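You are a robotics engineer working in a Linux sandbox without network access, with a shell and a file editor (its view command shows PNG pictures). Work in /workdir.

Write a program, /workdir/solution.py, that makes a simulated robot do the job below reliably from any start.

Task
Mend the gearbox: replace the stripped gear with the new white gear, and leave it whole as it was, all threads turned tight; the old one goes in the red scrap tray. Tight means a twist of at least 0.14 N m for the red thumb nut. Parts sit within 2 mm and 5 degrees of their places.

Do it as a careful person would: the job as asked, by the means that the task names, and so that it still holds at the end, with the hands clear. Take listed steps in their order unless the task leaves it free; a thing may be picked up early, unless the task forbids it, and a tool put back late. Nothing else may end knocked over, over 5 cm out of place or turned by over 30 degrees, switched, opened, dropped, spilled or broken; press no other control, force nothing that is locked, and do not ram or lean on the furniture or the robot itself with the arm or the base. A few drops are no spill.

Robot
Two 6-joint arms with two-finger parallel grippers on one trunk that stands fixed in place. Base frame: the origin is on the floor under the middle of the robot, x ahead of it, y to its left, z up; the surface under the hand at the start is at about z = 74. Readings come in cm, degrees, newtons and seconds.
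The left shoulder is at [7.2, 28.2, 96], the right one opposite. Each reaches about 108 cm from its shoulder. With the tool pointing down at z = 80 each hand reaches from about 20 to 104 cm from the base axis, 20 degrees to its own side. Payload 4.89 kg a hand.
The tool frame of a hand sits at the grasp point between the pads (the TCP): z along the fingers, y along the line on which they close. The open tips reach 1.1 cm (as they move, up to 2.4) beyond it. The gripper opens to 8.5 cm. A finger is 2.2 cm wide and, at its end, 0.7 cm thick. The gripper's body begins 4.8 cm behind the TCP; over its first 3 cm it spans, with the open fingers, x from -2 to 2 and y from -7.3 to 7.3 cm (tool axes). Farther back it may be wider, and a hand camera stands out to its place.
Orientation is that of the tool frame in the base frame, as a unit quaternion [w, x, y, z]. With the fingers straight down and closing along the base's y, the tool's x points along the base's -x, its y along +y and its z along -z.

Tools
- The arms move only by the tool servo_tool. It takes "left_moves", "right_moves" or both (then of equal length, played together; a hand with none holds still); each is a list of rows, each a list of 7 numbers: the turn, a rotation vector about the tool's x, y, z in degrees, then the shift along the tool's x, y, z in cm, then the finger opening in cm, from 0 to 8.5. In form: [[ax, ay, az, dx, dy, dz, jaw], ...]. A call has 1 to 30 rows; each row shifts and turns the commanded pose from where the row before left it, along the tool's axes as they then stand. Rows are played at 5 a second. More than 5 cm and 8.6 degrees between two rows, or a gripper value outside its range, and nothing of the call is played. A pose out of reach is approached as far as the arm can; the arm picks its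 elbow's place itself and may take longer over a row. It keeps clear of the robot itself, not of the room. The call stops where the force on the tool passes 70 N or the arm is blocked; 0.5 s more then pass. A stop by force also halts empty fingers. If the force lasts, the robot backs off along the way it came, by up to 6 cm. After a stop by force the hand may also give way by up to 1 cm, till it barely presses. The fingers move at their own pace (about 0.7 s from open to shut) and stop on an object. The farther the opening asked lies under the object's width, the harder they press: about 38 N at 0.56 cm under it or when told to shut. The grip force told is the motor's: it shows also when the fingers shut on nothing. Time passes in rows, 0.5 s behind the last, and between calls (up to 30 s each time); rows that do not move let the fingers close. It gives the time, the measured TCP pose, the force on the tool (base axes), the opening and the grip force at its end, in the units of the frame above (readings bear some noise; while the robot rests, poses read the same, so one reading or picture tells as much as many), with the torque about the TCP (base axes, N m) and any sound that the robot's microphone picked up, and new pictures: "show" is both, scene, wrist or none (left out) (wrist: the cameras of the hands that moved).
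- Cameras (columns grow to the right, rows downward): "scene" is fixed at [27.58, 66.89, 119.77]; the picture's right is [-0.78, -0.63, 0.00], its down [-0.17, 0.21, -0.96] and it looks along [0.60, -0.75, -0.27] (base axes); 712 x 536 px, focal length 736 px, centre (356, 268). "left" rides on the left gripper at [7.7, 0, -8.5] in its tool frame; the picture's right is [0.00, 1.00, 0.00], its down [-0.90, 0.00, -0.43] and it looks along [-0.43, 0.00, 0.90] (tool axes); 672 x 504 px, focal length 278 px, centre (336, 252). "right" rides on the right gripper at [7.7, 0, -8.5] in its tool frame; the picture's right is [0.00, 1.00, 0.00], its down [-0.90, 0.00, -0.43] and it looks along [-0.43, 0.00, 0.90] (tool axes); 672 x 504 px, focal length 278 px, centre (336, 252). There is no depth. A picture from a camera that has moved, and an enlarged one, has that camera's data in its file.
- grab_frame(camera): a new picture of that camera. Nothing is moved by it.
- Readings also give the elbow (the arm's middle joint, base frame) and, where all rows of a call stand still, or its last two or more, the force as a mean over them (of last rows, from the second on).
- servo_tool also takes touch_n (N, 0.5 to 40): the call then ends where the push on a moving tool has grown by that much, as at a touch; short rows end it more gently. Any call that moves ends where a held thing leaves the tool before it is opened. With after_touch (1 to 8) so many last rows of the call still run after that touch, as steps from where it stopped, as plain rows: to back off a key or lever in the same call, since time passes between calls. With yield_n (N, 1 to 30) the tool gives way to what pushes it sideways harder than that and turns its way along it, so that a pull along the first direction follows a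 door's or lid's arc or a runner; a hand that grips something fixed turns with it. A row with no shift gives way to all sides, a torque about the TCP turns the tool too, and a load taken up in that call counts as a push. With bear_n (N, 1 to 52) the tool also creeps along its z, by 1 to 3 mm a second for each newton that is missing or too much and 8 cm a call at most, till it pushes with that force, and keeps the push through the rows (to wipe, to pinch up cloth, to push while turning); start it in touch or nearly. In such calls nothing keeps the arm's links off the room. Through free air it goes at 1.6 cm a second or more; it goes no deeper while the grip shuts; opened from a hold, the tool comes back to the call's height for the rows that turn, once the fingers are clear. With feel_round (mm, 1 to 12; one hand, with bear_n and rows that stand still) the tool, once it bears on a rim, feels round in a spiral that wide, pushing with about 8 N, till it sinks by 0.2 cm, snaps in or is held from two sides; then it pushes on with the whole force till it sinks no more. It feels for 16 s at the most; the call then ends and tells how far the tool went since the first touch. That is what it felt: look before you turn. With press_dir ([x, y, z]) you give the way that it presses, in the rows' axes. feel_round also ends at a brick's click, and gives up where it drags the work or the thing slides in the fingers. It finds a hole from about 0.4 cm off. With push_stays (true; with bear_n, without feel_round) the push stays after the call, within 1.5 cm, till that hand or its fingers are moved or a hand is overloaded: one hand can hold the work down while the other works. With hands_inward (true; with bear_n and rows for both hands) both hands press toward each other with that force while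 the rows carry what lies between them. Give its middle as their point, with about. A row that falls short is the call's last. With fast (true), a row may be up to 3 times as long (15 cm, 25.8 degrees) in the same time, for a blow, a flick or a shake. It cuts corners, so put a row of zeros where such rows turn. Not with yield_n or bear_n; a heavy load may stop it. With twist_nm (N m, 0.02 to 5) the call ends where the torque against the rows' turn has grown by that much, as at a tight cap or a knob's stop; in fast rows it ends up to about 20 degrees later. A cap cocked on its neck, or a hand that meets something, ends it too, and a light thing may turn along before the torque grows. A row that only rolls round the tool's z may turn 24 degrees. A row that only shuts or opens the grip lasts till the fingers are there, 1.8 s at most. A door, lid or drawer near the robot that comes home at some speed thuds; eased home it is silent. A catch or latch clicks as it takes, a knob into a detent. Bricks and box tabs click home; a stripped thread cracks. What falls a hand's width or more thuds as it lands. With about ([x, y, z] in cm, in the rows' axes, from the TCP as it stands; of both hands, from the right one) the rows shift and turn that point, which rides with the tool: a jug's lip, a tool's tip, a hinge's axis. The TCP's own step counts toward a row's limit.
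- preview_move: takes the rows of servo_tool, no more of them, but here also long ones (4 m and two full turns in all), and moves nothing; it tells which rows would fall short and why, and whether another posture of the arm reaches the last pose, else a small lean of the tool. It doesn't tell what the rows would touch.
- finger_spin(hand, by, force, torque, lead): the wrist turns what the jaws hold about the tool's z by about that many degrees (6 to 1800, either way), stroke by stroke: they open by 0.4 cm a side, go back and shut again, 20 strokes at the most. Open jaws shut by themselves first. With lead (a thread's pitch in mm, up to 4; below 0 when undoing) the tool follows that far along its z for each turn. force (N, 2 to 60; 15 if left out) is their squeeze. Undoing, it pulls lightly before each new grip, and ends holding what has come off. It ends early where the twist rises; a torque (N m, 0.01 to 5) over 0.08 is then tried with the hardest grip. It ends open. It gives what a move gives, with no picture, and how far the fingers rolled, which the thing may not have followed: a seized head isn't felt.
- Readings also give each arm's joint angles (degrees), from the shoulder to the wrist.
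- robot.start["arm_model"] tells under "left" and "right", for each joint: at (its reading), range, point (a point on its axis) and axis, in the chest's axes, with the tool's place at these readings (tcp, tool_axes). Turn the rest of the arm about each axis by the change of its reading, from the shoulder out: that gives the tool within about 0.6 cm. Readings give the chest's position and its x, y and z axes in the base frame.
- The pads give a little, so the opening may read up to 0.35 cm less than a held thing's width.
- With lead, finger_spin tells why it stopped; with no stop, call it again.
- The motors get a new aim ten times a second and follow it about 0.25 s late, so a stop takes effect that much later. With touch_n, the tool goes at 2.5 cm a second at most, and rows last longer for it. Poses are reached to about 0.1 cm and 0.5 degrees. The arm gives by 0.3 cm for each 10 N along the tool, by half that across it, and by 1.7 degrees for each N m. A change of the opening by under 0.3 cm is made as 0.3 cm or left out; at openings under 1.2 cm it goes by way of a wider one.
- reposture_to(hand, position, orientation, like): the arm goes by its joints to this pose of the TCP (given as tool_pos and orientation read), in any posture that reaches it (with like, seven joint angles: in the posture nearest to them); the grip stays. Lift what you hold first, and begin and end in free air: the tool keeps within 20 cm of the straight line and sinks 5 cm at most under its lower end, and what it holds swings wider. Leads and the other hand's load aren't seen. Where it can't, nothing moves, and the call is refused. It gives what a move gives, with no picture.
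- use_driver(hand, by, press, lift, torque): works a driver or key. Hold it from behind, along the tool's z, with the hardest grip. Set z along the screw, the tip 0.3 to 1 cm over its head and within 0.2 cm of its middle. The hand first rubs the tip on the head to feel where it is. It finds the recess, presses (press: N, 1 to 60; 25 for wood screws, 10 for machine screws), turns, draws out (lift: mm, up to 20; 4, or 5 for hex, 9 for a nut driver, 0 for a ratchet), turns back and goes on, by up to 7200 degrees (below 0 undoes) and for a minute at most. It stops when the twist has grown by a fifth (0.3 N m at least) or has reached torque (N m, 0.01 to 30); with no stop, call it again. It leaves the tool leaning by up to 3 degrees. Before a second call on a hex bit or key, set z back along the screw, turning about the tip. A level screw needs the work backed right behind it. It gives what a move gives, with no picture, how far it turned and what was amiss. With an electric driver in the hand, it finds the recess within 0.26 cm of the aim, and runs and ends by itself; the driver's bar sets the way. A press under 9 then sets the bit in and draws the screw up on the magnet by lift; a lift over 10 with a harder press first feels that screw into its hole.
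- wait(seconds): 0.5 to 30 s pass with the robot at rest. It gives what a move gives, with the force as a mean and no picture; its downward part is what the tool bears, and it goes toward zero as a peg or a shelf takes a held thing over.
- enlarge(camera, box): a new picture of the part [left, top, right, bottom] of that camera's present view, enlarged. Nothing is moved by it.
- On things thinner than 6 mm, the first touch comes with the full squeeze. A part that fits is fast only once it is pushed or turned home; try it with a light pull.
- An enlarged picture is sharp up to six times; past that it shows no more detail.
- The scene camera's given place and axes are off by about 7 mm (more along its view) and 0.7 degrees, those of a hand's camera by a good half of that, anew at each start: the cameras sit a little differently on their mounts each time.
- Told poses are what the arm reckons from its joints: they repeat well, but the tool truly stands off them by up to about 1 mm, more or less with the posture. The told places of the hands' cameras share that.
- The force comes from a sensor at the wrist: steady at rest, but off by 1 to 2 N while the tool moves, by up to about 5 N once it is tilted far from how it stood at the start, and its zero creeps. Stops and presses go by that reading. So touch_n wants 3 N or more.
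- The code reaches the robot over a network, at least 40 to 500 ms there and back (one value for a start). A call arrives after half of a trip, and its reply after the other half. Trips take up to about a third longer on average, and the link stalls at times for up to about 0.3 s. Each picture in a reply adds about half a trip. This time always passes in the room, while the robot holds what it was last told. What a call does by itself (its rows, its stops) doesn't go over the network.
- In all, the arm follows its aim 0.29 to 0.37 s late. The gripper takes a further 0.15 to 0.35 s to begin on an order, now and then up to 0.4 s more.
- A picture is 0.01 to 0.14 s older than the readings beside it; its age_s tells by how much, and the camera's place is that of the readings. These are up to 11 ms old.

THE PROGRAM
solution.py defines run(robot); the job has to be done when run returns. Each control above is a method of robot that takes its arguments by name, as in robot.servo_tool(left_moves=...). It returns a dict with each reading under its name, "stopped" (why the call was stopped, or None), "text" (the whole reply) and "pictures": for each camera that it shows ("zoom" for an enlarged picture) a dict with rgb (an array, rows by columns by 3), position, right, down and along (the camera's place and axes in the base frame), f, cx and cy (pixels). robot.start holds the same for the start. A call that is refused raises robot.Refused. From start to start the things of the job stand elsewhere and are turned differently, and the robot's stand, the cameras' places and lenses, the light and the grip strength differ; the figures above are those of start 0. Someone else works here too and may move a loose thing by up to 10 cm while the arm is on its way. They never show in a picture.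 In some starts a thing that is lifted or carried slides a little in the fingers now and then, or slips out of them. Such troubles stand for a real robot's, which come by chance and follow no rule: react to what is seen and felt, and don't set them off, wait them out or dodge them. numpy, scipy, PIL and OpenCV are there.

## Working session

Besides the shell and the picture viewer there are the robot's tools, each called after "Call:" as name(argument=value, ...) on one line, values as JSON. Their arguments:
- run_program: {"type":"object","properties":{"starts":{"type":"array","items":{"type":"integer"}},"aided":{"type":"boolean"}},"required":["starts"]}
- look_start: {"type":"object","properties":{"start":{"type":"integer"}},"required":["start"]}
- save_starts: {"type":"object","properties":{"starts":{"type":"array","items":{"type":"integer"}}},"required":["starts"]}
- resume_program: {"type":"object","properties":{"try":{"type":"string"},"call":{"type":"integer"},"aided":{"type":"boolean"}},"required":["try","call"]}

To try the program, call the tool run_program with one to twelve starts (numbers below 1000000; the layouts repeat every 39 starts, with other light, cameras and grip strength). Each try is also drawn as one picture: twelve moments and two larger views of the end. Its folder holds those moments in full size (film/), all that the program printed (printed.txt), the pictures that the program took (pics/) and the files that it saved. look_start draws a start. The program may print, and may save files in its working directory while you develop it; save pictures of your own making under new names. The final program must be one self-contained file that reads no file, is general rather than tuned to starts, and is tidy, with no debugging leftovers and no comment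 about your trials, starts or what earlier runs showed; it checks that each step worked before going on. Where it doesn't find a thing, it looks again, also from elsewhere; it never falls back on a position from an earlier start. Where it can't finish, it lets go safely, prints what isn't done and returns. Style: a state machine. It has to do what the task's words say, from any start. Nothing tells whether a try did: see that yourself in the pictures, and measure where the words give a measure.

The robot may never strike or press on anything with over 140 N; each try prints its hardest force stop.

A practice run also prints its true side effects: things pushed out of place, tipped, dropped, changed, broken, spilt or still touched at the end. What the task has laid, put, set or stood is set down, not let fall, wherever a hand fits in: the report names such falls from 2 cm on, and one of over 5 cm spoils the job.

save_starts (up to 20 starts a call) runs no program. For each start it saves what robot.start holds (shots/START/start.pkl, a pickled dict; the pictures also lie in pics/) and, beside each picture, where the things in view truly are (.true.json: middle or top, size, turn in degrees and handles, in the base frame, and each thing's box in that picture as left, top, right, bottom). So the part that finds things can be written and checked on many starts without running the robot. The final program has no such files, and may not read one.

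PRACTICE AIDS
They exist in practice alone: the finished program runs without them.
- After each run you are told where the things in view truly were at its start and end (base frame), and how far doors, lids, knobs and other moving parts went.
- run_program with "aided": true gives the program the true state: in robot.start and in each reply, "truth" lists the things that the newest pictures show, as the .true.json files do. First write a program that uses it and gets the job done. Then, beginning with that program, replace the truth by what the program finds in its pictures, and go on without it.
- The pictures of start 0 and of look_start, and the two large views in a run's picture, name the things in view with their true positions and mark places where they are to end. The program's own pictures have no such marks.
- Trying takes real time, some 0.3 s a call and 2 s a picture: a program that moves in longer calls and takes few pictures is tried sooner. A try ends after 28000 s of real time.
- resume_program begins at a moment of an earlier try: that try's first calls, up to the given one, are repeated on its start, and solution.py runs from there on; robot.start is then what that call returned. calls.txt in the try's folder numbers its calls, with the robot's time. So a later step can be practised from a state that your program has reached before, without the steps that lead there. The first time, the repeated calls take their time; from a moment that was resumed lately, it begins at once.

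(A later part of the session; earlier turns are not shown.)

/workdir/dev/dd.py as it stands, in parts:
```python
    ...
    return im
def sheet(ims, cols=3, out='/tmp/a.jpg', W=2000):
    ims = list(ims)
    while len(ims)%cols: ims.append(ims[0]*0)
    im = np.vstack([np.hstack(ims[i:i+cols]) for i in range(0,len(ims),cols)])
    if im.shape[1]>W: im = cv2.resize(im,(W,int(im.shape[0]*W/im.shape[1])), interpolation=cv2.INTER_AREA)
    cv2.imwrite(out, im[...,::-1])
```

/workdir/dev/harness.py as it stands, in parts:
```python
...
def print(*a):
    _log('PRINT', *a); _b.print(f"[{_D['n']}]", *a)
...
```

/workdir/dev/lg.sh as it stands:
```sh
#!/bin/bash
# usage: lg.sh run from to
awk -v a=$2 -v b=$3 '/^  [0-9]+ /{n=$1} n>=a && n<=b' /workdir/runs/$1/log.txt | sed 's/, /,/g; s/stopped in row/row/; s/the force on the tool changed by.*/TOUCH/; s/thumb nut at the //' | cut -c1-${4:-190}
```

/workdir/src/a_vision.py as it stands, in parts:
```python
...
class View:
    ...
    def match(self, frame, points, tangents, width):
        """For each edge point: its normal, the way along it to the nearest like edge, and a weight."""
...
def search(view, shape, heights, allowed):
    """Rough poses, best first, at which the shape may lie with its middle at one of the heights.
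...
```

Call:
run_program(starts=[7,9,5,18,21,22,24,6,8,13], aided=true)

```text
start 7: the program ran to its end; ended at 1524 s after 592 calls; force stops 0; side effects: none; picture: runs/013_start7/film.png
truly, at the start (base frame, cm): gearbox cover middle [85.5, 3.9, 84.2], turned -90.0 degrees; white gear middle [75.4, -14.5, 75.7], turned 25.0 degrees; green gear middle [85.5, 3.0, 82.2], turned -90.0 degrees; yellow output gear middle [85.5, -0.3, 84.1], turned -90.0 degrees; red thumb nut middle [85.5, 12.0, 84.6], turned -90.0 degrees; red thumb nut middle [85.5, -4.2, 84.6], turned -90.0 degrees; stripped gear middle [85.5, 6.4, 81.3], turned -90.0 degrees; red scrap tray top [92.5, -17.5, 75.6], turned -90.0 degrees; gearbox bed middle [85.5, 3.9, 80.2], turned -90.0 degrees
truly, at the end (base frame, cm): gearbox cover middle [85.5, 3.9, 84.2], turned -90.0 degrees; white gear middle [85.5, 6.3, 81.3], turned 124.0 degrees; green gear middle [85.5, 3.0, 82.2], turned 90.0 degrees; yellow output gear middle [85.5, -0.3, 84.1], turned -103.0 degrees; red thumb nut middle [85.5, 12.0, 84.6], turned -24.0 degrees; red thumb nut middle [85.5, -4.2, 84.6], turned -170.0 degrees; stripped gear middle [92.7, -17.6, 76.4], turned -75.0 degrees; red scrap tray top [92.5, -17.5, 75.6], turned -90.0 degrees
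[289] lift: the stripped gear left the fingers
[517] The thumb nut at the motor end is tight at 0.28 N m.
[588] The thumb nut at the output end is tight at 0.27 N m.
[592] The gearbox is mended, and the stripped gear lies in the scrap tray.
calls 592 sim 1524.0 real 2479

start 9: the program ran to its end; ended at 949 s after 419 calls; force stops 0; side effects: none; picture: runs/013_start9/film.png
truly, at the start (base frame, cm): gearbox cover middle [75.5, 3.9, 84.2], turned -90.0 degrees; white gear middle [64.8, -18.0, 75.6], turned -164.0 degrees; green gear middle [75.5, 3.0, 82.2], turned -90.0 degrees; yellow output gear middle [75.5, -0.3, 84.1], turned -90.0 degrees; red thumb nut middle [75.5, 12.0, 84.6], turned -90.0 degrees; red thumb nut middle [75.5, -4.2, 84.6], turned -90.0 degrees; stripped gear middle [75.5, 6.4, 81.3], turned -90.0 degrees; red scrap tray top [82.5, -17.5, 75.6], turned -90.0 degrees; gearbox bed middle [75.5, 3.9, 80.2], turned -90.0 degrees; red scrap tray middle [82.5, -17.5, 76.3], turned -90.0 degrees
truly, at the end (base frame, cm): gearbox cover middle [75.5, 3.9, 84.2], turned -90.0 degrees; white gear middle [75.5, 6.3, 81.3], turned -167.0 degrees; green gear middle [75.5, 3.0, 82.2], turned 85.0 degrees; yellow output gear middle [75.5, -0.4, 84.1], turned -176.0 degrees; red thumb nut middle [75.5, 12.0, 84.6], turned -15.0 degrees; red thumb nut middle [75.5, -4.2, 84.6], turned 11.0 degrees; stripped gear middle [82.7, -17.6, 76.4], turned -90.0 degrees; red scrap tray top [82.5, -17.5, 75.6], turned -90.0 degrees
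[196] approach: the white gear was not seen where it had been
[345] The thumb nut at the motor end is tight at 0.26 N m.
[415] The thumb nut at the output end is tight at 0.26 N m.
[419] The gearbox is mended, and the stripped gear lies in the scrap tray.
calls 419 sim 948.7 real 1699

start 5: the program ran to its end; ended at 1083 s after 489 calls; force stops 0; side effects: none; picture: runs/013_start5/film.png
truly, at the start (base frame, cm): gearbox cover middle [75.5, 3.9, 84.2], turned -90.0 degrees; white gear middle [64.7, -19.3, 75.5], turned 131.0 degrees; green gear middle [75.5, 3.0, 82.2], turned -90.0 degrees; yellow output gear middle [75.5, -0.3, 84.1], turned -90.0 degrees; red thumb nut middle [75.5, 12.0, 84.6], turned -90.0 degrees; red thumb nut middle [75.5, -4.2, 84.6], turned -90.0 degrees; stripped gear middle [75.5, 6.4, 81.3], turned -90.0 degrees; red scrap tray top [82.5, -17.5, 75.6], turned -90.0 degrees; red scrap tray middle [82.5, -17.5, 76.3], turned -90.0 degrees; gearbox bed middle [75.5, 3.9, 80.2], turned -90.0 degrees; red shop rag middle [74.7, -46.4, 75.9], its own corners [[72.0, -46.1, 74.1], [67.8, -42.6, 77.1], [68.8, -48.9, 77.4], [84.9, -54.3, 74.1]], 26% lying open; gearbox board middle [82.5, 4.0, 75.1], turned -90.0 degrees
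truly, at the end (base frame, cm): gearbox cover middle [75.5, 3.9, 84.2], turned -90.0 degrees; white gear middle [75.5, 6.3, 81.3], turned 133.0 degrees; green gear middle [75.5, 3.0, 82.2], turned 176.0 degrees; yellow output gear middle [75.5, -0.3, 84.1], turned 170.0 degrees; red thumb nut middle [75.5, 12.0, 84.6], turned -21.0 degrees; red thumb nut middle [75.5, -4.2, 84.6], turned 6.0 degrees; stripped gear middle [82.6, -17.5, 76.4], turned -90.0 degrees; red scrap tray top [82.5, -17.5, 75.6], turned -90.0 degrees
[110] park: the thumb nut at the output end left the fingers
[239] approach: the green gear was not seen where it had been
[252] grasp: the fingers did not close on the green gear
[414] The thumb nut at the motor end is tight at 0.24 N m.
[485] The thumb nut at the output end is tight at 0.29 N m.
[489] The gearbox is mended, and the stripped gear lies in the scrap tray.
calls 489 sim 1083.3 real 1862

start 18: the program ran to its end; ended at 1260 s after 576 calls; force stops 0; side effects: none; picture: runs/013_start18/film.png
truly, at the start (base frame, cm): gearbox cover middle [85.5, 3.9, 84.2], turned -90.0 degrees; white gear middle [78.8, -10.0, 76.0], turned 0.0 degrees; green gear middle [85.5, 3.0, 82.2], turned -90.0 degrees; yellow output gear middle [85.5, -0.3, 84.1], turned -90.0 degrees; red thumb nut middle [85.5, 12.0, 84.6], turned -90.0 degrees; red thumb nut middle [85.5, -4.2, 84.6], turned -90.0 degrees; stripped gear middle [85.5, 6.4, 81.3], turned -90.0 degrees; red scrap tray top [92.5, -17.5, 75.6], turned -90.0 degrees; gearbox bed middle [85.5, 3.9, 80.2], turned -90.0 degrees
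truly, at the end (base frame, cm): gearbox cover middle [85.6, 3.8, 84.2], turned -90.0 degrees; white gear middle [85.5, 6.3, 81.3], turned 91.0 degrees; green gear middle [85.5, 3.0, 82.2], turned 88.0 degrees; yellow output gear middle [85.5, -0.4, 84.1], turned -91.0 degrees; red thumb nut middle [85.5, 12.0, 84.6], turned -19.0 degrees; red thumb nut middle [85.5, -4.2, 84.6], turned -171.0 degrees; stripped gear middle [93.0, -17.9, 76.4], turned -107.0 degrees; red scrap tray top [92.5, -17.5, 75.6], turned -90.0 degrees
[502] The thumb nut at the motor end is tight at 0.25 N m.
[572] The thumb nut at the output end is tight at 0.25 N m.
[576] The gearbox is mended, and the stripped gear lies in the scrap tray.
calls 576 sim 1259.8 real 2228

start 21: the program ran to its end; ended at 993 s after 443 calls; force stops 0; side effects: none; picture: runs/013_start21/film.png
truly, at the start (base frame, cm): gearbox cover middle [80.5, 3.9, 84.2], turned -90.0 degrees; white gear middle [79.1, 21.2, 76.0], turned 128.0 degrees; green gear middle [80.5, 3.0, 82.2], turned -90.0 degrees; yellow output gear middle [80.5, -0.3, 84.1], turned -90.0 degrees; red thumb nut middle [80.5, 12.0, 84.6], turned -90.0 degrees; red thumb nut middle [80.5, -4.2, 84.6], turned -90.0 degrees; stripped gear middle [80.5, 6.4, 81.3], turned -90.0 degrees; red scrap tray top [87.5, -17.5, 75.6], turned -90.0 degrees; gearbox bed middle [80.5, 3.9, 80.2], turned -90.0 degrees; red scrap tray middle [87.5, -17.5, 76.3], turned -90.0 degrees
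truly, at the end (base frame, cm): gearbox cover middle [80.5, 3.9, 84.2], turned -90.0 degrees; white gear middle [80.5, 6.4, 81.3], turned -148.0 degrees; green gear middle [80.5, 3.1, 82.2], turned 180.0 degrees; yellow output gear middle [80.5, -0.3, 84.1], turned 89.0 degrees; red thumb nut middle [80.5, 12.0, 84.6], turned -20.0 degrees; red thumb nut middle [80.5, -4.2, 84.6], turned -8.0 degrees; stripped gear middle [87.7, -17.6, 76.4], turned -90.0 degrees; red scrap tray top [87.5, -17.5, 75.6], turned -90.0 degrees
[142] park: the yellow gear left the fingers
[209] approach: the white gear was not seen where it had been
[365] The thumb nut at the motor end is tight at 0.27 N m.
[439] The thumb nut at the output end is tight at 0.31 N m.
[443] The gearbox is mended, and the stripped gear lies in the scrap tray.
calls 443 sim 993.2 real 1762

start 22: the program ran to its end; ended at 926 s after 410 calls; force stops 0; side effects: none; picture: runs/013_start22/film.png
truly, at the start (base frame, cm): gearbox cover middle [75.5, -1.1, 84.2], turned -90.0 degrees; white gear middle [62.7, -18.4, 74.8], turned -61.0 degrees; green gear middle [75.5, -2.0, 82.2], turned -90.0 degrees; yellow output gear middle [75.5, -5.3, 84.1], turned -90.0 degrees; red thumb nut middle [75.5, 7.0, 84.6], turned -90.0 degrees; red thumb nut middle [75.5, -9.2, 84.6], turned -90.0 degrees; stripped gear middle [75.5, 1.4, 81.3], turned -90.0 degrees; red scrap tray top [82.5, -22.5, 75.6], turned -90.0 degrees; red shop rag middle [74.8, -51.4, 75.9], its own corners [[72.1, -51.0, 74.1], [67.9, -47.6, 77.1], [68.8, -53.9, 77.4], [84.9, -59.3, 74.1]], 26% lying open; red scrap tray middle [82.5, -22.5, 76.3], turned -90.0 degrees; gearbox bed middle [75.5, -1.1,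 80.2], turned -90.0 degrees
truly, at the end (base frame, cm): gearbox cover middle [75.5, -1.1, 84.2], turned -90.0 degrees; white gear middle [75.5, 1.4, 81.3], turned -58.0 degrees; green gear middle [75.5, -2.0, 82.2], turned 180.0 degrees; yellow output gear middle [75.5, -5.3, 84.1], turned -90.0 degrees; red thumb nut middle [75.5, 7.0, 84.6], turned -18.0 degrees; red thumb nut middle [75.5, -9.2, 84.6], turned -172.0 degrees; stripped gear middle [82.8, -22.8, 76.4], turned -91.0 degrees; red scrap tray top [82.5, -22.5, 75.6], turned -90.0 degrees
[336] The thumb nut at the motor end is tight at 0.28 N m.
[406] The thumb nut at the output end is tight at 0.26 N m.
[410] The gearbox is mended, and the stripped gear lies in the scrap tray.
calls 410 sim 925.9 real 1604

start 24: the program ran to its end; ended at 915 s after 428 calls; force stops 0; side effects: none; picture: runs/013_start24/film.png
truly, at the start (base frame, cm): gearbox cover middle [60.5, 3.9, 84.2], turned -90.0 degrees; white gear middle [48.3, -11.7, 74.8], turned 2.0 degrees; green gear middle [60.5, 3.0, 82.2], turned -90.0 degrees; yellow output gear middle [60.5, -0.3, 84.1], turned -90.0 degrees; red thumb nut middle [60.5, 12.0, 84.6], turned -90.0 degrees; red thumb nut middle [60.5, -4.2, 84.6], turned -90.0 degrees; stripped gear middle [60.5, 6.4, 81.3], turned -90.0 degrees; red scrap tray top [62.4, -14.2, 75.6], turned 6.0 degrees; red scrap tray middle [62.4, -14.2, 76.3], turned 6.0 degrees; gearbox bed middle [60.5, 3.9, 80.2], turned -90.0 degrees; gearbox board middle [67.5, 4.0, 75.1], turned -90.0 degrees; red shop rag middle [59.7, -46.4, 75.9], its own corners [[57.0, -46.1, 74.1], [52.8, -42.6, 77.1], [53.8, -48.9, 77.4], [69.9, -54.3, 74.1]], 26% lying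 open
truly, at the end (base frame, cm): gearbox cover middle [60.5, 3.9, 84.2], turned -90.0 degrees; white gear middle [60.5, 6.3, 81.3], turned -35.0 degrees; green gear middle [60.5, 3.0, 82.2], turned -179.0 degrees; yellow output gear middle [60.5, -0.3, 84.1], turned -92.0 degrees; red thumb nut middle [60.5, 12.0, 84.6], turned -24.0 degrees; red thumb nut middle [60.5, -4.2, 84.6], turned 15.0 degrees; stripped gear middle [62.7, -14.4, 76.4], turned -85.0 degrees; red scrap tray top [62.4, -14.2, 75.6], turned 6.0 degrees; red shop rag middle [59.7, -46.4, 75.9], its own corners [[57.0, -46.1, 74.1], [52.8, -42.6, 77.1], [53.8, -48.9, 77.4], [69.9, -54.3, 74.1]], 26% lying open; red scrap tray middle [62.4, -14.2, 76.3], turned 6.0 degrees; gearbox bed middle [60.5, 3.9, 80.2], turned -90.0 degrees
[354] The thumb nut at the motor end is tight at 0.28 N m.
[424] The thumb nut at the output end is tight at 0.25 N m.
[428] The gearbox is mended, and the stripped gear lies in the scrap tray.
calls 428 sim 915.0 real 1705

start 6: the program ran to its end; ended at 1343 s after 594 calls; force stops 0; side effects: none; picture: runs/013_start6/film.png
truly, at the start (base frame, cm): gearbox cover middle [85.5, 3.9, 84.2], turned -90.0 degrees; white gear middle [78.7, -18.4, 76.0], turned -116.0 degrees; green gear middle [85.5, 3.0, 82.2], turned -90.0 degrees; yellow output gear middle [85.5, -0.3, 84.1], turned -90.0 degrees; red thumb nut middle [85.5, 12.0, 84.6], turned -90.0 degrees; red thumb nut middle [85.5, -4.2, 84.6], turned -90.0 degrees; stripped gear middle [85.5, 6.4, 81.3], turned -90.0 degrees; red scrap tray top [91.1, -14.2, 75.6], turned -180.0 degrees
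truly, at the end (base frame, cm): gearbox cover middle [85.5, 4.0, 84.2], turned -90.0 degrees; white gear middle [85.5, 6.3, 81.3], turned 65.0 degrees; green gear middle [85.5, 3.0, 82.2], turned 90.0 degrees; yellow output gear middle [85.5, -0.3, 84.1], turned -92.0 degrees; red thumb nut middle [85.5, 12.0, 84.6], turned -18.0 degrees; red thumb nut middle [85.5, -4.2, 84.6], turned 39.0 degrees; stripped gear middle [91.3, -14.2, 76.4], turned -108.0 degrees; red scrap tray top [91.1, -14.2, 75.6], turned 180.0 degrees
[521] The thumb nut at the motor end is tight at 0.26 N m.
[590] The thumb nut at the output end is tight at 0.29 N m.
[594] The gearbox is mended, and the stripped gear lies in the scrap tray.
calls 594 sim 1342.8 real 2288

start 8: the program ran to its end; ended at 1013 s after 455 calls; force stops 0; side effects: none; picture: runs/013_start8/film.png
truly, at the start (base frame, cm): gearbox cover middle [85.5, -1.1, 84.2], turned -90.0 degrees; white gear middle [77.0, -18.0, 76.0], turned -66.0 degrees; green gear middle [85.5, -2.0, 82.2], turned -90.0 degrees; yellow output gear middle [85.5, -5.3, 84.1], turned -90.0 degrees; red thumb nut middle [85.5, 7.0, 84.6], turned -90.0 degrees; red thumb nut middle [85.5, -9.2, 84.6], turned -90.0 degrees; stripped gear middle [85.5, 1.4, 81.3], turned -90.0 degrees; red scrap tray top [88.9, -20.0, 75.6], turned -141.0 degrees
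truly, at the end (base frame, cm): gearbox cover middle [85.6, -1.1, 84.2], turned -90.0 degrees; white gear middle [85.6, 1.4, 81.3], turned 103.0 degrees; green gear middle [85.6, -1.9, 82.2], turned -175.0 degrees; yellow output gear middle [85.6, -5.3, 84.1], turned -93.0 degrees; red thumb nut middle [85.6, 7.0, 84.6], turned -107.0 degrees; red thumb nut middle [85.5, -9.2, 84.6], turned 12.0 degrees; stripped gear middle [88.9, -20.0, 76.4], turned -80.0 degrees; red scrap tray top [88.9, -20.0, 75.6], turned -141.0 degrees
[382] The thumb nut at the motor end is tight at 0.24 N m.
[451] The thumb nut at the output end is tight at 0.27 N m.
[455] The gearbox is mended, and the stripped gear lies in the scrap tray.
calls 455 sim 1013.1 real 1795

start 13: the program ran to its end; ended at 1000 s after 411 calls; force stops 0; side effects: none; picture: runs/013_start13/film.png
truly, at the start (base frame, cm): gearbox cover middle [75.5, 3.9, 84.2], turned -90.0 degrees; white gear middle [65.1, -16.3, 75.6], turned -101.0 degrees; green gear middle [75.5, 3.0, 82.2], turned -90.0 degrees; yellow output gear middle [75.5, -0.3, 84.1], turned -90.0 degrees; red thumb nut middle [75.5, 12.0, 84.6], turned -90.0 degrees; red thumb nut middle [75.5, -4.2, 84.6], turned -90.0 degrees; stripped gear middle [75.5, 6.4, 81.3], turned -90.0 degrees; red scrap tray top [82.5, -17.5, 75.6], turned -90.0 degrees; red shop rag middle [74.7, -46.4, 75.9], its own corners [[72.0, -46.1, 74.1], [67.8, -42.6, 77.1], [68.8, -48.9, 77.4], [84.9, -54.3, 74.1]], 26% lying open; red scrap tray middle [82.5, -17.5, 76.3], turned -90.0 degrees; gearbox bed middle [75.5, 3.9, 80.2], turned -90.0 degrees
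truly, at the end (base frame, cm): gearbox cover middle [75.6, 3.9, 84.2], turned -90.0 degrees; white gear middle [75.5, 6.4, 81.3], turned -100.0 degrees; green gear middle [75.5, 3.0, 82.2], turned 92.0 degrees; yellow output gear middle [75.5, -0.3, 84.1], turned 178.0 degrees; red thumb nut middle [75.5, 12.0, 84.6], turned -21.0 degrees; red thumb nut middle [75.5, -4.2, 84.6], turned -177.0 degrees; stripped gear middle [83.0, -17.9, 76.4], turned -89.0 degrees; red scrap tray top [82.5, -17.5, 75.6], turned -90.0 degrees
[339] The thumb nut at the motor end is tight at 0.25 N m.
[407] The thumb nut at the output end is tight at 0.30 N m.
[411] The gearbox is mended, and the stripped gear lies in the scrap tray.
calls 411 sim 999.5 real 1691
```

```bash
cd /workdir; cp -r src src_v2; cat > dev/st.sh <<'EOF'
#!/bin/bash
# compact state sequence
grep '^==\|^PRINT' /workdir/runs/$1/log.txt | grep -v measure_grip | sed 's/thumb nut at the //; s/ end//; s/ gear//' | awk '/^PRINT/{printf " !%s", $2; next} {k=$3" "$4; if(k!=p){printf "\n%s:", k; p=k}; n=$(NF-1); gsub(/[][]/,"",n); printf " %s%s", substr($2,1,5), n}'; echo
EOF
chmod +x dev/st.sh; for s in 6 7 18; do dev/st.sh 013_start$s; done
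```

```text
motor table: find_0 calib4 surve39 find41 find43 appro45 unscr48 lift66 carry68 park69 check76
output table: appro77 unscr82 lift100 carry102 park103 check110
cover table: appro111 grasp116 lift119 carry121 park122 check129
yellow table: appro130 grasp134 lift137 carry139 park140 check147
green table: appro148 grasp153 lift156 carry158 park159 check166
stripped tray: appro167 grasp172 lift175 carry177 park178 check185 appro186 grasp190 lift193 carry195 park196 check203 appro204 grasp208 lift211 carry213 park214 check221 appro222 grasp226 lift229 carry231 park232 check239 appro240 grasp244 lift247 carry249 park250 check257 appro258 grasp262 lift265 carry267 park268 check275 appro276 grasp280 lift283 carry285 park286 check293 appro294 grasp298 lift301 carry303 park304 check311 appro312 grasp316 lift319 carry321 park322 check329 appro330 grasp335 lift338 carry340 scrap341 check348
white seat: appro349 grasp353 lift356 carry358 park359 check366 appro367 grasp372 lift375 carry377 inser378 check390
green seat: appro392 grasp396 lift399 carry401 inser402 check410
yellow seat: appro412 grasp415 lift418 carry420 inser421 check429
cover seat: appro431 grasp434 lift437 carry439 inser440 check455
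motor seat: appro457 grasp460 lift463 carry465 inser466 check474 tight476 torqu506 !The
output seat: appro521 grasp525 lift528 carry530 inser531 check539 tight541 torqu575 !The
[590] t=1334.6: inspe590
[593] t=1338.3: finis593 !Thebox

motor table: find_0 calib4 surve39 find41 find43 appro45 unscr48 lift66 carry68 park69 check76
output table: appro77 unscr82 lift100 carry102 park103 check110
cover table: appro111 grasp116 lift119 carry121 park122 check129
yellow table: appro130 grasp134 lift137 carry139 park140 check147
green table: appro148 grasp153 lift156 carry158 park159 check166
stripped tray: appro167 grasp172 lift175 carry177 park178 check189 appro190 grasp194 lift197 carry199 park200 check207 appro208 grasp212 lift215 carry217 park218 check225 appro226 grasp230 lift233 carry235 park236 check243 appro244 grasp248 lift251 carry253 park254 check261 appro262 grasp266 lift269 carry271 park272 check279 appro280 grasp284 lift287 !lift: locat289 find289 appro291 grasp295 lift298 carry300 park301 check308 appro309 grasp313 lift316 carry318 park319 check326 appro327 grasp331 lift334 carry336 park337 check344 appro345 grasp350 lift353 carry355 scrap356 check363
white seat: appro364 grasp369 lift372 carry374 inser375 check387
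green seat: appro389 grasp393 lift396 carry398 inser399 check407
yellow seat: appro409 grasp412 lift415 carry417 inser418 check426
cover seat: appro428 grasp431 lift434 carry436 inser437 check445
motor seat: appro447 grasp450 lift453 carry455 inser456 check464 tight466 torqu496 !The
output seat: appro517 grasp521 lift524 carry526 inser527 check535 tight537 torqu567 !The
[588] t=1512.5: inspe588
[591] t=1518.5: finis591 !Thebox

motor table: find_0 calib4 surve39 find41 find43 appro45 unscr48 lift66 carry68 park69 check76
output table: appro77 unscr82 lift100 carry102 park103 check110
cover table: appro111 grasp116 lift119 carry121 park122 check129
yellow table: appro130 grasp134 lift137 carry139 park140 check147
green table: appro148 grasp153 lift156 carry158 park159 check166
stripped tray: appro167 grasp172 lift175 carry177 park178 check185 appro186 grasp190 lift193 carry195 park196 check203 appro204 grasp208 lift211 carry213 park214 check221 appro222 grasp226 lift229 carry231 park232 check239 appro240 grasp244 lift247 carry249 park250 check257 appro258 grasp262 lift265 carry267 park268 check275 appro276 grasp280 lift283 carry285 park286 check293 appro294 grasp298 lift301 carry303 park304 check311 appro312 grasp316 lift319 carry321 park322 check329 appro330 grasp335 lift338 carry340 scrap341 check348
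white seat: appro349 grasp354 lift357 carry359 inser360 check372
green seat: appro374 grasp378 lift381 carry383 inser384 check392
yellow seat: appro394 grasp397 lift400 carry402 inser403 check411
cover seat: appro413 grasp416 lift419 carry421 inser422 check430
motor seat: appro432 grasp435 lift438 carry440 inser441 check449 tight451 torqu481 !The
output seat: appro502 grasp506 lift509 carry511 inser512 check520 tight522 torqu552 !The
[572] t=1251.7: inspe572
[575] t=1255.5: finis575 !Thebox
```

View /workdir/runs/013_start7/film.png

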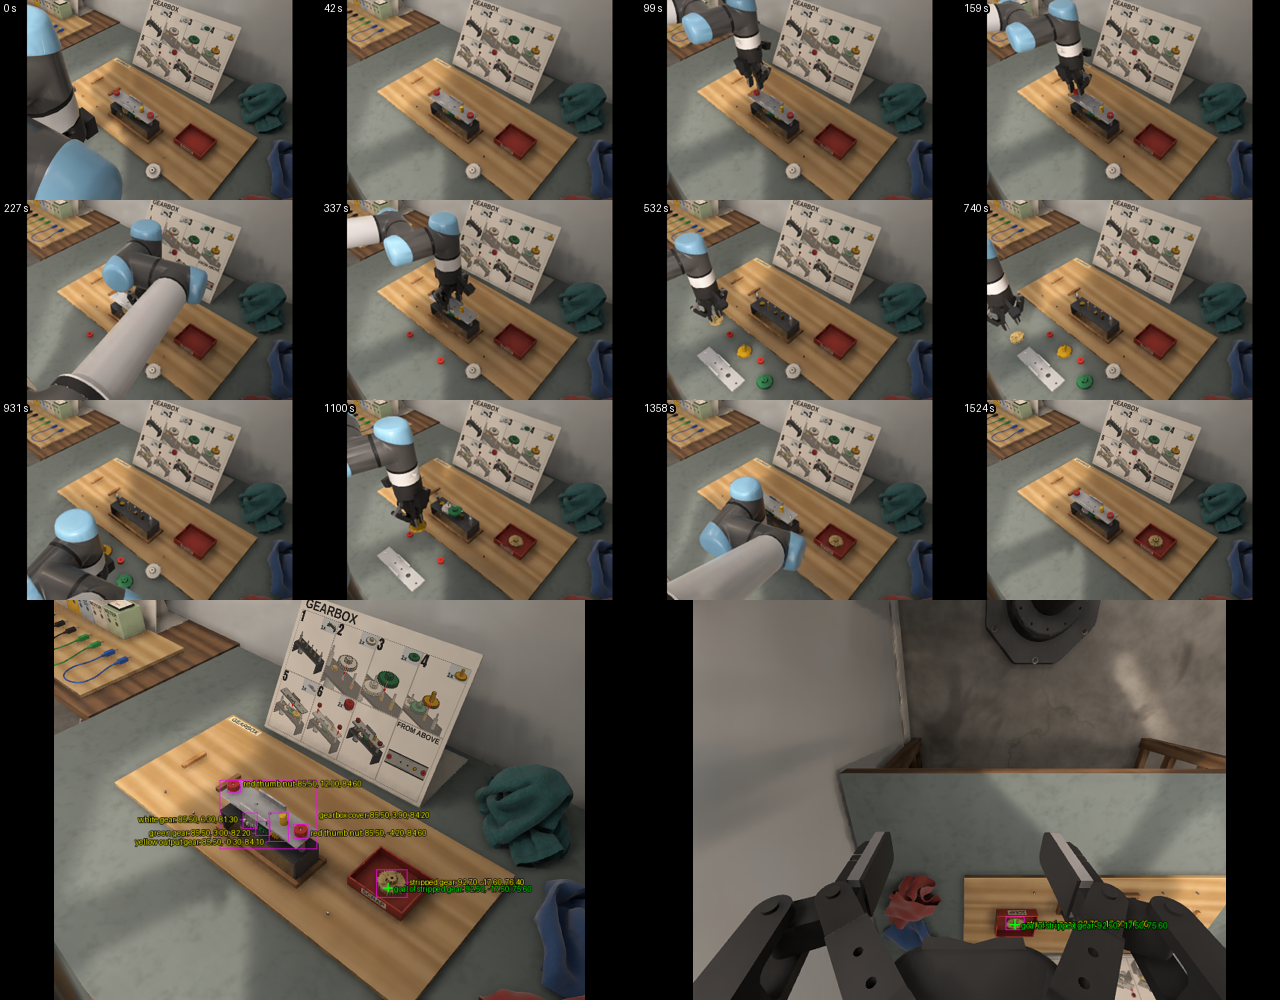

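```bash
cd /workdir && cat > dev/tq.py <<'EOF'
import sys,re,glob
for d in sorted(glob.glob(sys.argv[1])):
    L=open(d+'/log.txt').read().split('== tighten')[1:]
    for blk in L:
        blk=re.split(r'== (?:approach|inspect|locate)',blk)[0]; parts=blk.split('== torque_up')
        strokes=[l for l in parts[0].split('\n') if 'twist_nm' in l]
        s=f"{d[-7:]} strokes {len(strokes)} last y{re.search(r' y(-?[0-9.]+)',strokes[-1]).group(1)}"
        for p in parts[1:]:
            idle=float(re.search(r'twist (-?[0-9.]+)',p).group(1))
            s+=' |'+''.join(f" {round(100*(float(m)-idle))}" for m in re.findall(r'Tz (-?[0-9.]+) o 1',p))
        print(s)
EOF
python dev/tq.py 'runs/013_*'
```

```text
start13 strokes 7 last y-144.3 | -4 7 9 13 20 24 26
start13 strokes 8 last y173.8 | -2 14 25 35
start18 strokes 7 last y-147.6 | -1 2 11 21 22 28
start18 strokes 7 last y-114.5 | -9 8 17 22 22 22 28
start21 strokes 7 last y-148.2 | 2 4 18 20 24 30
start21 strokes 9 last y170.6 | -10 20 42
start22 strokes 7 last y-147.5 | 5 12 12 17 29 26
start22 strokes 7 last y-124.8 | -4 20 17 25 27
start24 strokes 7 last y-154.0 | 2 16 17 25 31
start24 strokes 7 last y-118.0 | -6 24 26
_start5 strokes 5 last y133.5 | -3 1 -2 0 -1 0 1 -1 -3 1 2 2 1 0 -1 1 4 -2 1 1 | -4 11 7 17 20 21 27
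_start5 strokes 7 last y-124.8 | -10 11 11 21 19 28 30
_start6 strokes 7 last y-158.9 |
_start6 strokes 8 last y169.2 | -6 20 20 28 30
_start7 strokes 7 last y-158.9 | 0 14 26 30
_start7 strokes 7 last y-120.2 | -1 10 18 23 21 32
_start8 strokes 7 last y-147.8 | 11 17 19 22 26
_start8 strokes 7 last y-121.6 | 4 17 15 21 33
_start9 strokes 7 last y-146.8 | -5 14 14 22 29
_start9 strokes 7 last y-114.7 | 12 12 13 20 32
```

```bash
cd /workdir && for s in 5 21 8; do dev/st.sh 013_start$s | awk 'NF>9'; done; dev/lg.sh 013_start5 234 262 170
```

```text
motor table: find_0 calib9 surve44 find46 find48 appro50 unscr53 lift71 carry73 park74 check81
output table: appro82 unscr87 lift105 carry107 park108 !park: locat110 find110 appro112 grasp116 lift119 carry121 park122 check129
green seat: appro235 !approach: locat239 find239 appro245 grasp248 !grasp: locat252 find252 appro254 grasp258 lift261 carry263 inser264 check272
motor seat: appro313 grasp316 lift319 carry321 inser322 check330 tight332 torqu354 torqu393 !The
output seat: appro414 grasp418 lift421 carry423 inser424 check432 tight434 torqu464 !The
motor table: find_0 calib4 surve39 find41 find43 appro45 unscr48 lift66 carry68 park69 check76
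yellow table: appro130 grasp134 lift137 carry139 park140 !park: locat142 find142 appro148 grasp151 lift154 carry156 park157 check164
white seat: appro204 !approach: locat209 find209 appro211 grasp215 lift218 carry220 inser221 check229
motor seat: appro295 grasp298 lift301 carry303 inser304 check312 tight314 torqu344 !The
output seat: appro365 grasp369 lift372 carry374 inser375 check383 tight385 torqu423 !The
motor table: find_0 calib4 surve39 find41 find43 appro45 unscr48 lift66 carry68 park69 check76
stripped tray: appro166 grasp172 lift175 carry177 park178 check185 appro186 grasp191 lift194 carry196 scrap197 check204
white seat: appro205 grasp209 lift212 carry214 park215 check222 appro223 grasp228 lift231 carry233 inser234 check242
motor seat: appro311 grasp315 lift318 carry320 inser321 check330 tight332 torqu362 !The
output seat: appro382 grasp386 lift389 carry391 inser392 check400 tight402 torqu432 !The
  236 544.3 r n3 [75.52,6.48,89.52] y94.0 a[0.9,1.1] F [-1.09,0.55,-0.19] Tz -0.03 o 3.08 0.0  
  237 546.7 r n8 [57.64,-10.27,89.46] y97.0 a[-0.3,-0.2] F [-2.07,-0.12,0.2] Tz -0.03 o 3.08 0.1  
  238 548.6 r n5 [57.6,-10.3,82.39] y97.0 a[-0.2,-0.0] F [-0.74,0.15,0.03] Tz -0.01 o 3.08 0.0  
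    f080 r2.55 s0.70 v1.00 c0.50 [57.69,-10.28,74.91] y61.3 a[-0.0,-0.4] FLIP moved [0.02,-0.02,0.88] true green ge [0.01,0.08,0.74] -90.0 0
PRINT approach: the green gear was not seen where it had been
== locate green gear seat [239] t=548.6
== find green gear seat [239] t=548.6
    f081 r2.55 s0.77 v1.00 c0.33 [57.69,-10.28,74.09] y-89.1 a[0.0,0.1] moved [-0.17,0.94,-1.73] true green ge [0.01,0.07,-0.14] -90.0 0
  242 560.8 r n5 [57.61,-10.29,89.4] y97.0 a[-0.2,-0.0] F [-1.25,-0.27,0.41] Tz -0.03 o 3.08 0.1  
  243 563.4 r n9 [60.62,-10.3,94.1] y-0.0 a[0.2,-0.2] F [-1.41,-0.53,-0.04] Tz -0.03 o 8.52 0.1  
    f082 r2.55 s0.86 v1.00 c1.00 [57.69,-10.23,74.1] y-156.1 a[0.0,-0.0] moved [0.04,0.07,-0.13] true green ge [0.01,0.03,-0.15] -90.0 0
== approach green gear seat [245] t=563.4
  246 571.5 r n4 [57.67,-10.27,88.12] y3.7 a[-0.0,0.2] F [-1.12,0.18,-0.14] Tz -0.01 o 3.12 0.1  
  247 573.1 r n4 [57.72,-10.26,82.44] y3.7 a[-0.0,0.2] F [-0.77,0.33,-0.31] Tz 0.0 o 3.12 0.0  
    f083 r2.55 s0.79 v1.00 c1.00 [57.68,-10.24,74.07] y-178.6 a[0.3,0.0] moved [-0.01,-0.01,-0.03] true green ge [0.02,0.04,-0.12] -90.0 0
== grasp green gear seat [248] t=573.1
    plan 0 2.05 [57.69,-10.24,77.42] y1.4 a[0.3,0.0]
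  249 580.0 r n3 [57.72,-10.25,80.41] y1.5 a[0.1,0.1] F [-0.72,0.66,0.05] Tz -0.01 o 3.12 0.1  
  250 582.8 r n10 touch_n=6 [57.73,-10.26,77.4] y1.5 a[0.1,0.1] F [-0.61,0.21,-0.12] Tz -0.01 o 3.12 0.0  
  251 584.8 r n3 [57.73,-10.26,77.41] y1.5 a[0.1,0.1] F [-0.67,0.19,-0.02] Tz 0.0 o 0.0 29.8  
  252 586.4 r n1 [57.73,-10.26,77.41] y1.5 a[0.1,0.1] F [-0.67,0.18,-0.03] Tz -0.01 o 3.08 0.0  
PRINT grasp: the fingers did not close on the green gear
== locate green gear seat [252] t=586.4
== find green gear seat [252] t=586.4
    f084 r2.55 s0.86 v1.00 c1.00 [52.23,-10.43,74.07] y-168.4 a[-0.0,-0.0] moved [0.01,0.01,-0.16] true green ge [-0.03,0.03,-0.12] -91.0 0
== approach green gear seat [254] t=586.4
  255 594.9 r n6 [57.71,-10.26,89.32] y1.5 a[0.1,0.1] F [-1.4,-0.22,0.14] Tz -0.03 o 3.08 0.0  
  256 596.5 r n4 [52.2,-10.47,89.32] y1.5 a[0.1,0.1] F [-1.17,0.17,0.5] Tz -0.02 o 3.08 0.1  
  257 598.4 r n5 [52.24,-10.43,82.38] y1.5 a[0.1,0.1] F [-1.1,-0.2,-0.32] Tz -0.02 o 3.08 0.1  
    f085 r2.55 s0.80 v1.00 c1.00 [52.21,-10.46,74.07] y-168.4 a[0.2,0.0] moved [-0.02,-0.03,0.0] true green ge [-0.01,0.06,-0.12] -91.0 0
== grasp green gear seat [258] t=598.4
    plan 0 2.05 [52.22,-10.45,77.42] y1.6 a[0.2,0.0]
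  259 605.8 r n3 [52.2,-10.44,80.34] y1.5 a[0.1,0.1] F [-1.2,0.12,-0.11] Tz -0.01 o 3.08 0.1  
  260 608.6 r n10 touch_n=6 [52.24,-10.43,77.31] y1.5 a[0.1,0.1] F [-1.15,0.09,0.19] Tz -0.01 o 3.08 0.0  
  261 610.6 r n3 [52.24,-10.43,77.32] y1.5 a[0.1,0.1] F [-1.4,0.08,0.71] Tz -0.01 o 2.04 37.2  
== lift green gear seat [261] t=610.6
  262 613.3 r n9 touch_n=4.5 [52.21,-10.46,79.31] y1.5 a[0.1,0.1] F [-1.37,0.29,0.33] Tz -0.03 o 2.04 38.0  
```

```bash
cd /workdir && grep -ho "'heard': '[^']*'" runs/013_*/log.txt | sort | uniq -c; cat > dev/sh.py <<'EOF'
import sys,cv2,numpy as np
# sh.py cols run:f,f,f run:f ...
ims=[]
for a in sys.argv[2:]:
    r,fs=a.split(':')
    for f in fs.split(','):
        im=cv2.imread(f'/workdir/runs/{r}/f{int(f):03d}.jpg'); cv2.putText(im,r,(5,495),0,0.7,(255,255,255),2); ims.append(im)
c=int(sys.argv[1])
while len(ims)%c: ims.append(ims[0]*0)
im=np.vstack([np.hstack(ims[i:i+c]) for i in range(0,len(ims),c)]); W=min(1600,im.shape[1])
cv2.imwrite('/tmp/a.jpg',cv2.resize(im,(W,im.shape[0]*W//im.shape[1]),interpolation=cv2.INTER_AREA))
EOF
python - <<'EOF'
import re,glob,collections,numpy as np
S=collections.defaultdict(list)
for d in sorted(glob.glob('/workdir/runs/013_*')):
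    st=''
    for l in open(d+'/log.txt'):
        if l.startswith('=='): st=l.split()[1]+' '+l.split()[2]+' '+l.split()[-3]
        m=re.match(r'\s+f(\d+) r([\d.]+) s([\d.]+) v([\d.]+) c([\d.]+)',l)
        if m: S[(st.split()[0][:7],m[2],st.split()[1] if m[2]=='2.55' else '')].append((float(m[3]),float(m[4]),float(m[5]),d[-7:].strip('_')+':'+m[1]))
for k in sorted(S):
    a=S[k]; print(*k,len(a),'s',min(a)[0],min(a)[3],'med',np.median([x[0] for x in a]).round(2),'v',min(x[1] for x in a),'c',min((x[2],x[3]) for x in a))
EOF
dev/lg.sh 013_start21 408 440 150 | grep -v "n1 \|n15"
```

```text
      1 'heard': 'thud'
approac 1.1  41 s 0.83 start5:120 med 0.87 v 1.0 c (1.0, 'start13:021')
approac 2.55 green 22 s 0.7 start5:080 med 0.83 v 0.93 c (0.5, 'start5:080')
approac 2.55 stripped 39 s 0.7 start6:056 med 0.79 v 0.9 c (1.0, 'start13:056')
approac 2.55 white 15 s 0.09 start21:066 med 0.85 v 1.0 c (0.0, 'start21:066')
approac 2.55 yellow 21 s 0.78 start24:084 med 0.84 v 0.98 c (1.0, 'start13:042')
approac 9.6  20 s 0.85 start13:035 med 0.9 v 0.85 c (1.0, 'start13:035')
approac 9.8  60 s 0.7 start18:041 med 0.78 v 0.49 c (1.0, 'start13:020')
calibra 1.1  140 s 0.82 start21:016 med 0.88 v 1.0 c (0.94, 'start13:015')
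calibra 9.8  20 s 0.68 start22:017 med 0.72 v 0.36 c (1.0, 'start13:009')
check 1.1  40 s 0.85 start24:119 med 0.88 v 1.0 c (1.0, 'start13:026')
check 2.55 green 20 s 0.79 start18:132 med 0.85 v 0.93 c (1.0, 'start13:054')
check 2.55 stripped 38 s 0.69 start7:113 med 0.79 v 1.0 c (1.0, 'start13:060')
check 2.55 white 12 s 0.75 start7:128 med 0.8 v 0.91 c (1.0, 'start13:070')
check 2.55 yellow 20 s 0.78 start24:093 med 0.83 v 1.0 c (1.0, 'start13:047')
check 9.6  20 s 0.85 start7:152 med 0.91 v 0.84 c (1.0, 'start13:040')
check 9.8  60 s 0.59 start13:101 med 0.74 v 0.45 c (1.0, 'start13:069')
find 1.1  1 s 0.86 start5:034 med 0.86 v 0.72 c (1.0, 'start5:034')
find 2.55 green 3 s 0.77 start5:081 med 0.86 v 1.0 c (0.33, 'start5:081')
find 2.55 stripped 1 s 0.73 start7:095 med 0.73 v 1.0 c (1.0, 'start7:095')
find 2.55 thumb 10 s 0.78 start13:019 med 0.85 v 1.0 c (1.0, 'start13:019')
find 2.55 white 2 s 0.87 start21:067 med 0.87 v 1.0 c (1.0, 'start21:067')
find 2.55 yellow 2 s 0.78 start21:045 med 0.86 v 0.81 c (1.0, 'start21:045')
find 7.1  10 s 0.78 start8:018 med 0.84 v 0.48 c (1.0, 'start13:018')
find_ge 9.6  16 s 0.19 start5:003 med 0.77 v 0.75 c (0.5, 'start5:003')
insert 9.8  60 s 0.61 start18:163 med 0.74 v 0.47 c (1.0, 'start13:064')
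inspect 2.55 [406] 1 s 0.8 start22:116 med 0.8 v 1.0 c (1.0, 'start22:116')
inspect 2.55 [407] 1 s 0.83 start13:117 med 0.83 v 1.0 c (1.0, 'start13:117')
inspect 2.55 [415] 1 s 0.8 start9:119 med 0.8 v 1.0 c (1.0, 'start9:119')
inspect 2.55 [424] 1 s 0.85 start24:123 med 0.85 v 1.0 c (1.0, 'start24:123')
inspect 2.55 [439] 1 s 0.85 start21:124 med 0.85 v 1.0 c (1.0, 'start21:124')
inspect 2.55 [451] 1 s 0.84 start8:131 med 0.84 v 1.0 c (1.0, 'start8:131')
inspect 2.55 [485] 1 s 0.76 start5:131 med 0.76 v 1.0 c (1.0, 'start5:131')
inspect 2.55 [572] 1 s 0.78 start18:171 med 0.78 v 1.0 c (1.0, 'start18:171')
inspect 2.55 [588] 1 s 0.77 start7:175 med 0.77 v 1.0 c (1.0, 'start7:175')
inspect 2.55 [590] 1 s 0.82 start6:180 med 0.82 v 1.0 c (1.0, 'start6:180')
inspect 7.1  10 s 0.84 start18:170 med 0.88 v 1.0 c (0.83, 'start24:122')
measure 1.1  162 s 0.76 start18:161 med 0.91 v 0.63 c (0.44, 'start5:036')
measure 2.55 green 84 s 0.69 start18:127 med 0.8 v 0.72 c (0.5, 'start18:126')
measure 2.55 stripped 134 s 0.71 start5:066 med 0.77 v 0.73 c (0.67, 'start6:069')
measure 2.55 white 64 s 0.58 start18:121 med 0.75 v 0.72 c (0.75, 'start24:066')
measure 2.55 yellow 88 s 0.6 start5:097 med 0.76 v 0.54 c (1.0, 'start13:043')
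measure 9.6  86 s 0.82 start18:036 med 0.88 v 0.75 c (1.0, 'start13:036')
scrap 7.1  10 s 0.65 start18:113 med 0.84 v 0.69 c (1.0, 'start13:059')
torque_ 1.1  20 s 0.85 start24:121 med 0.88 v 1.0 c (1.0, 'start13:105')
torque_ 9.8  26 s 0.48 start7:171 med 0.53 v 0.58 c (1.0, 'start13:103')
  408 920.0 r n3 [80.56,-4.16,86.59] y173.3 a[0.1,0.2] F [-0.18,-0.48,0.45] Tz 0.02 o 1.99 44.4  
  409 923.7 r n14 twist_nm=0.12 [80.52,-4.16,86.52] y-138.7 a[-0.0,0.1] F [0.5,0.2,0.5] Tz 0.02 o 1.96 43.8  
  411 929.4 r n19 [80.51,-4.17,86.49] y173.0 a[0.2,0.1] F [0.34,0.29,0.08] Tz -0.01 o 3.05 0.1  
  412 931.4 r n3 [80.51,-4.18,86.5] y173.0 a[0.4,0.2] F [0.19,-0.17,0.27] Tz 0.01 o 1.99 44.4  
  413 937.5 r n27 twist_nm=0.12 [80.45,-4.16,86.46] y-137.9 a[-0.2,0.2] F [-0.8,1.1,0.3] Tz 0.23 o 1.96 44.1  
  415 943.5 r n19 [80.52,-4.15,86.54] y173.1 a[0.0,0.1] F [0.07,0.23,-0.02] Tz -0.02 o 3.05 0.0  
  416 945.6 r n3 [80.52,-4.18,86.55] y173.2 a[0.0,0.2] F [-0.06,-0.7,0.06] Tz 0.1 o 1.99 43.6  
  417 951.8 r n27 twist_nm=0.12 [80.5,-4.14,86.36] y-138.1 a[0.0,-0.0] F [-0.8,-0.3,-0.2] Tz 0.35 o 2.04 43.6  
  419 957.7 r n19 [80.5,-4.14,86.51] y173.5 a[0.0,0.3] F [0.42,0.62,-0.03] Tz -0.03 o 3.0 0.1  
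  420 959.4 r n3 [80.51,-4.17,86.51] y173.6 a[0.0,0.3] F [0.4,0.0,0.27] Tz 0.02 o 2.07 43.7  
  421 960.6 r n27 twist_nm=0.12 [80.5,-4.16,86.49] y170.6 a[0.0,0.2] F [0.0,0.6,0.1] Tz -0.36 o 2.07 43.8 row 3 (right hand): the torque grew by the a
  423 963.3 r n3 [80.49,-4.16,86.58] y174.3 a[0.0,0.2] F [0.14,0.26,0.01] Tz -0.03 o 3.05 0.0  
== torque_up output end seat [423] t=963.3
    twist -0.023
  429 970.5 r n3 [80.49,-4.17,86.58] y174.3 a[0.0,0.2] F [0.12,0.21,0.23] Tz -0.11 o 2.07 43.7  
  430 971.8 r n3 [80.48,-4.17,86.58] y168.4 a[0.0,0.3] F [0.01,-0.12,0.1] Tz 0.09 o 2.07 43.9  
  431 973.2 r n3 [80.48,-4.18,86.58] y162.2 a[0.0,0.2] F [0.13,-0.1,0.12] Tz 0.05 o 2.04 44.2  
  432 974.5 r n3 [80.49,-4.18,86.57] y156.0 a[0.2,0.2] F [0.01,0.15,0.05] Tz -0.12 o 1.99 43.7  
  433 975.9 r n3 [80.48,-4.18,86.57] y150.6 a[0.1,0.1] F [-0.02,-0.32,-0.17] Tz 0.18 o 1.93 43.8  
  434 977.3 r n3 [80.47,-4.18,86.57] y144.8 a[0.1,0.1] F [0.03,0.14,-0.07] Tz 0.4 o 1.96 44.2  
  436 980.4 r n5 [80.47,-4.19,86.57] y173.6 a[0.1,0.1] F [0.32,0.09,-0.05] Tz -0.03 o 3.05 0.0  
  437 984.7 r n18 [80.6,-4.1,90.65] y-90.1 a[0.1,0.2] F [0.24,0.46,-0.27] Tz -0.04 o 3.05 0.1  
    f121 r9.8 s0.69 v0.58 c1.00 [80.55,3.96,75.16] y89.7 a[0.0,0.0] moved [0.02,-0.02,0.0] true gearbox  [-0.05,-0.06,0.04] -90.0 0
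    f122 r1.1 s0.88 v1.00 c1.00 [80.5,-4.17,83.82] y85.6 a[0.0,-0.2] moved [-0.0,-0.03,-0.04] true red thum [0.0,-0.03,0.08] -8.0 0
PRINT The output end is tight at 0.31 N m.
== inspect  [439] t=984.7
  440 988.6 r n10 [90.44,-17.49,94.01] y-0.1 a[0.0,0.2] F [0.38,-0.16,0.21] Tz -0.02 o 8.51 0.1  
    f123 r7.1 s0.92 v1.00 c1.00 [87.49,-17.47,75.22] y-89.9 a[-0.2,0.0] moved [0.02,0.02,0.0] true red scra [0.01,-0.03,-0.02] -90.0 0
    f124 r2.55 s0.85 v1.00 c1.00 [87.72,-17.62,75.61] y-92.0 a[0.1,-0.0] moved [0.01,0.02,0.02] true stripped [-0.02,0.02,-0.06] -90.0 0
== finish  [442] t=988.6
```

```bash
cd /workdir && python dev/sh.py 3 013_start5:80,3,36,97 013_start18:121,113 && sed -n 1,22p runs/013_start5/log.txt | cut -c1-150
```

```text
== find_gearbox thumb nut at the motor end table [0] t=0.0
  1 2.7 l n7 [41.97, 32.96, 107.95] y0.0 a[-0.0, 0.0] F [-0.61, 0.58, 0.31] Tz 0.0 o 8.52 0.1  
  2 4.9 r n7 [62.0, -4.0, 105.99] y0.1 a[0.0, -0.0] F [-0.38, 0.45, -0.03] Tz 0.0 o 8.52 0.0  
    f001 r9.6 s0.76 v0.92 c0.67 [75.39, 4.71, 83.17] y90.4 a[-0.4, 0.3] moved [0.09, 0.12, -0.23] true gearbox  [0.12, -0.81, 0.28] -90.0 0
    f002 r9.6 s0.56 v0.90 c0.60 [75.37, 4.7, 83.18] y-89.6 a[-0.4, 0.4] moved [0.53, -0.23, -0.22] true gearbox  [0.13, -0.81, 0.27] -90.0 0
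    f003 r9.6 s0.19 v1.00 c0.50 [72.95, -3.31, 83.66] y-73.7 a[-0.3, -0.0] moved [0.48, 0.57, 0.26] true red thum [2.55, -0.89, 0.19] -90.0 0
  7 8.9 r n5 [74.0, -10.05, 106.02] y0.0 a[-0.0, 0.0] F [-0.19, -0.07, -0.09] Tz 0.0 o 8.52 0.0  
    f004 r9.6 s0.74 v1.00 c1.00 [75.36, 4.57, 83.08] y90.5 a[-0.4, 0.3] moved [0.05, 0.08, -0.32] true gearbox  [0.15, -0.67, 0.37] -90.0 0
== calibrate thumb nut at the motor end table [9] t=8.9
  10 11.7 r n4 [73.42, -3.51, 101.96] y0.1 a[0.0, -0.0] F [-0.43, 0.5, -0.37] Tz 0.0 o 8.52 0.0  
    f005 r1.1 s0.88 v1.00 c1.00 [75.57, -3.47, 83.36] y4.5 a[-0.3, -0.4] moved [0.13, 0.07, -0.22] true red thum [-0.06, -0.73, 0.54] -90.0 0
  12 14.6 r n8 [74.54, -0.88, 91.19] y-0.1 a[-7.8, 21.4] F [0.69, 1.3, -0.22] Tz -0.03 o 8.52 0.0  
    f006 r1.1 s0.86 v1.00 c1.00 [75.58, -3.74, 83.28] y4.5 a[-0.0, 0.0] moved [0.03, -0.25, -0.1] true red thum [-0.08, -0.46, 0.62] -90.0 0
  14 16.6 r n3 [74.58, -0.8, 92.58] y-0.1 a[-7.8, 21.4] F [0.29, 1.37, -0.2] Tz -0.04 o 8.52 0.0  
  15 20.2 r n14 [74.64, -6.55, 92.62] y-0.1 a[-7.8, -21.3] F [-0.62, -0.52, 1.94] Tz -0.07 o 8.52 0.1  
  16 21.6 r n3 [74.61, -6.52, 91.56] y-0.1 a[-7.8, -21.3] F [-0.39, -0.83, 1.36] Tz 0.0 o 8.52 0.1  
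    f007 r1.1 s0.84 v1.00 c1.00 [75.51, -3.87, 83.94] y4.3 a[0.0, 0.4] moved [-0.05, 0.07, 0.21] true red thum [-0.01, -0.34, -0.04] -90.0 0
  18 25.1 r n11 [68.42, -11.05, 91.34] y-89.8 a[-0.2, -0.0] F [-0.68, -0.24, -0.08] Tz 0.0 o 8.52 0.1  
    f008 r1.1 s0.86 v1.00 c1.00 [75.52, -4.12, 83.87] y4.4 a[0.1, -0.2] moved [0.04, -0.02, -0.05] true red thum [-0.02, -0.08, 0.03] -90.0 0
  20 28.1 r n8 [73.13, -4.08, 91.9] y-120.2 a[-19.5, -0.3] F [-0.51, 0.37, 1.69] Tz 0.01 o 8.52 0.0  
    f009 r1.1 s0.88 v1.00 c1.00 [75.53, -4.26, 83.96] y4.3 a[0.1, 0.5] moved [0.01, -0.17, 0.03] true red thum [-0.03, 0.05, -0.06] -90.0 0
  22 33.1 r n18 [75.44, -4.19, 91.3] y120.0 a[-0.3, 0.0] F [-0.29, 0.11, -0.05] Tz 0.01 o 8.52 0.0  
```

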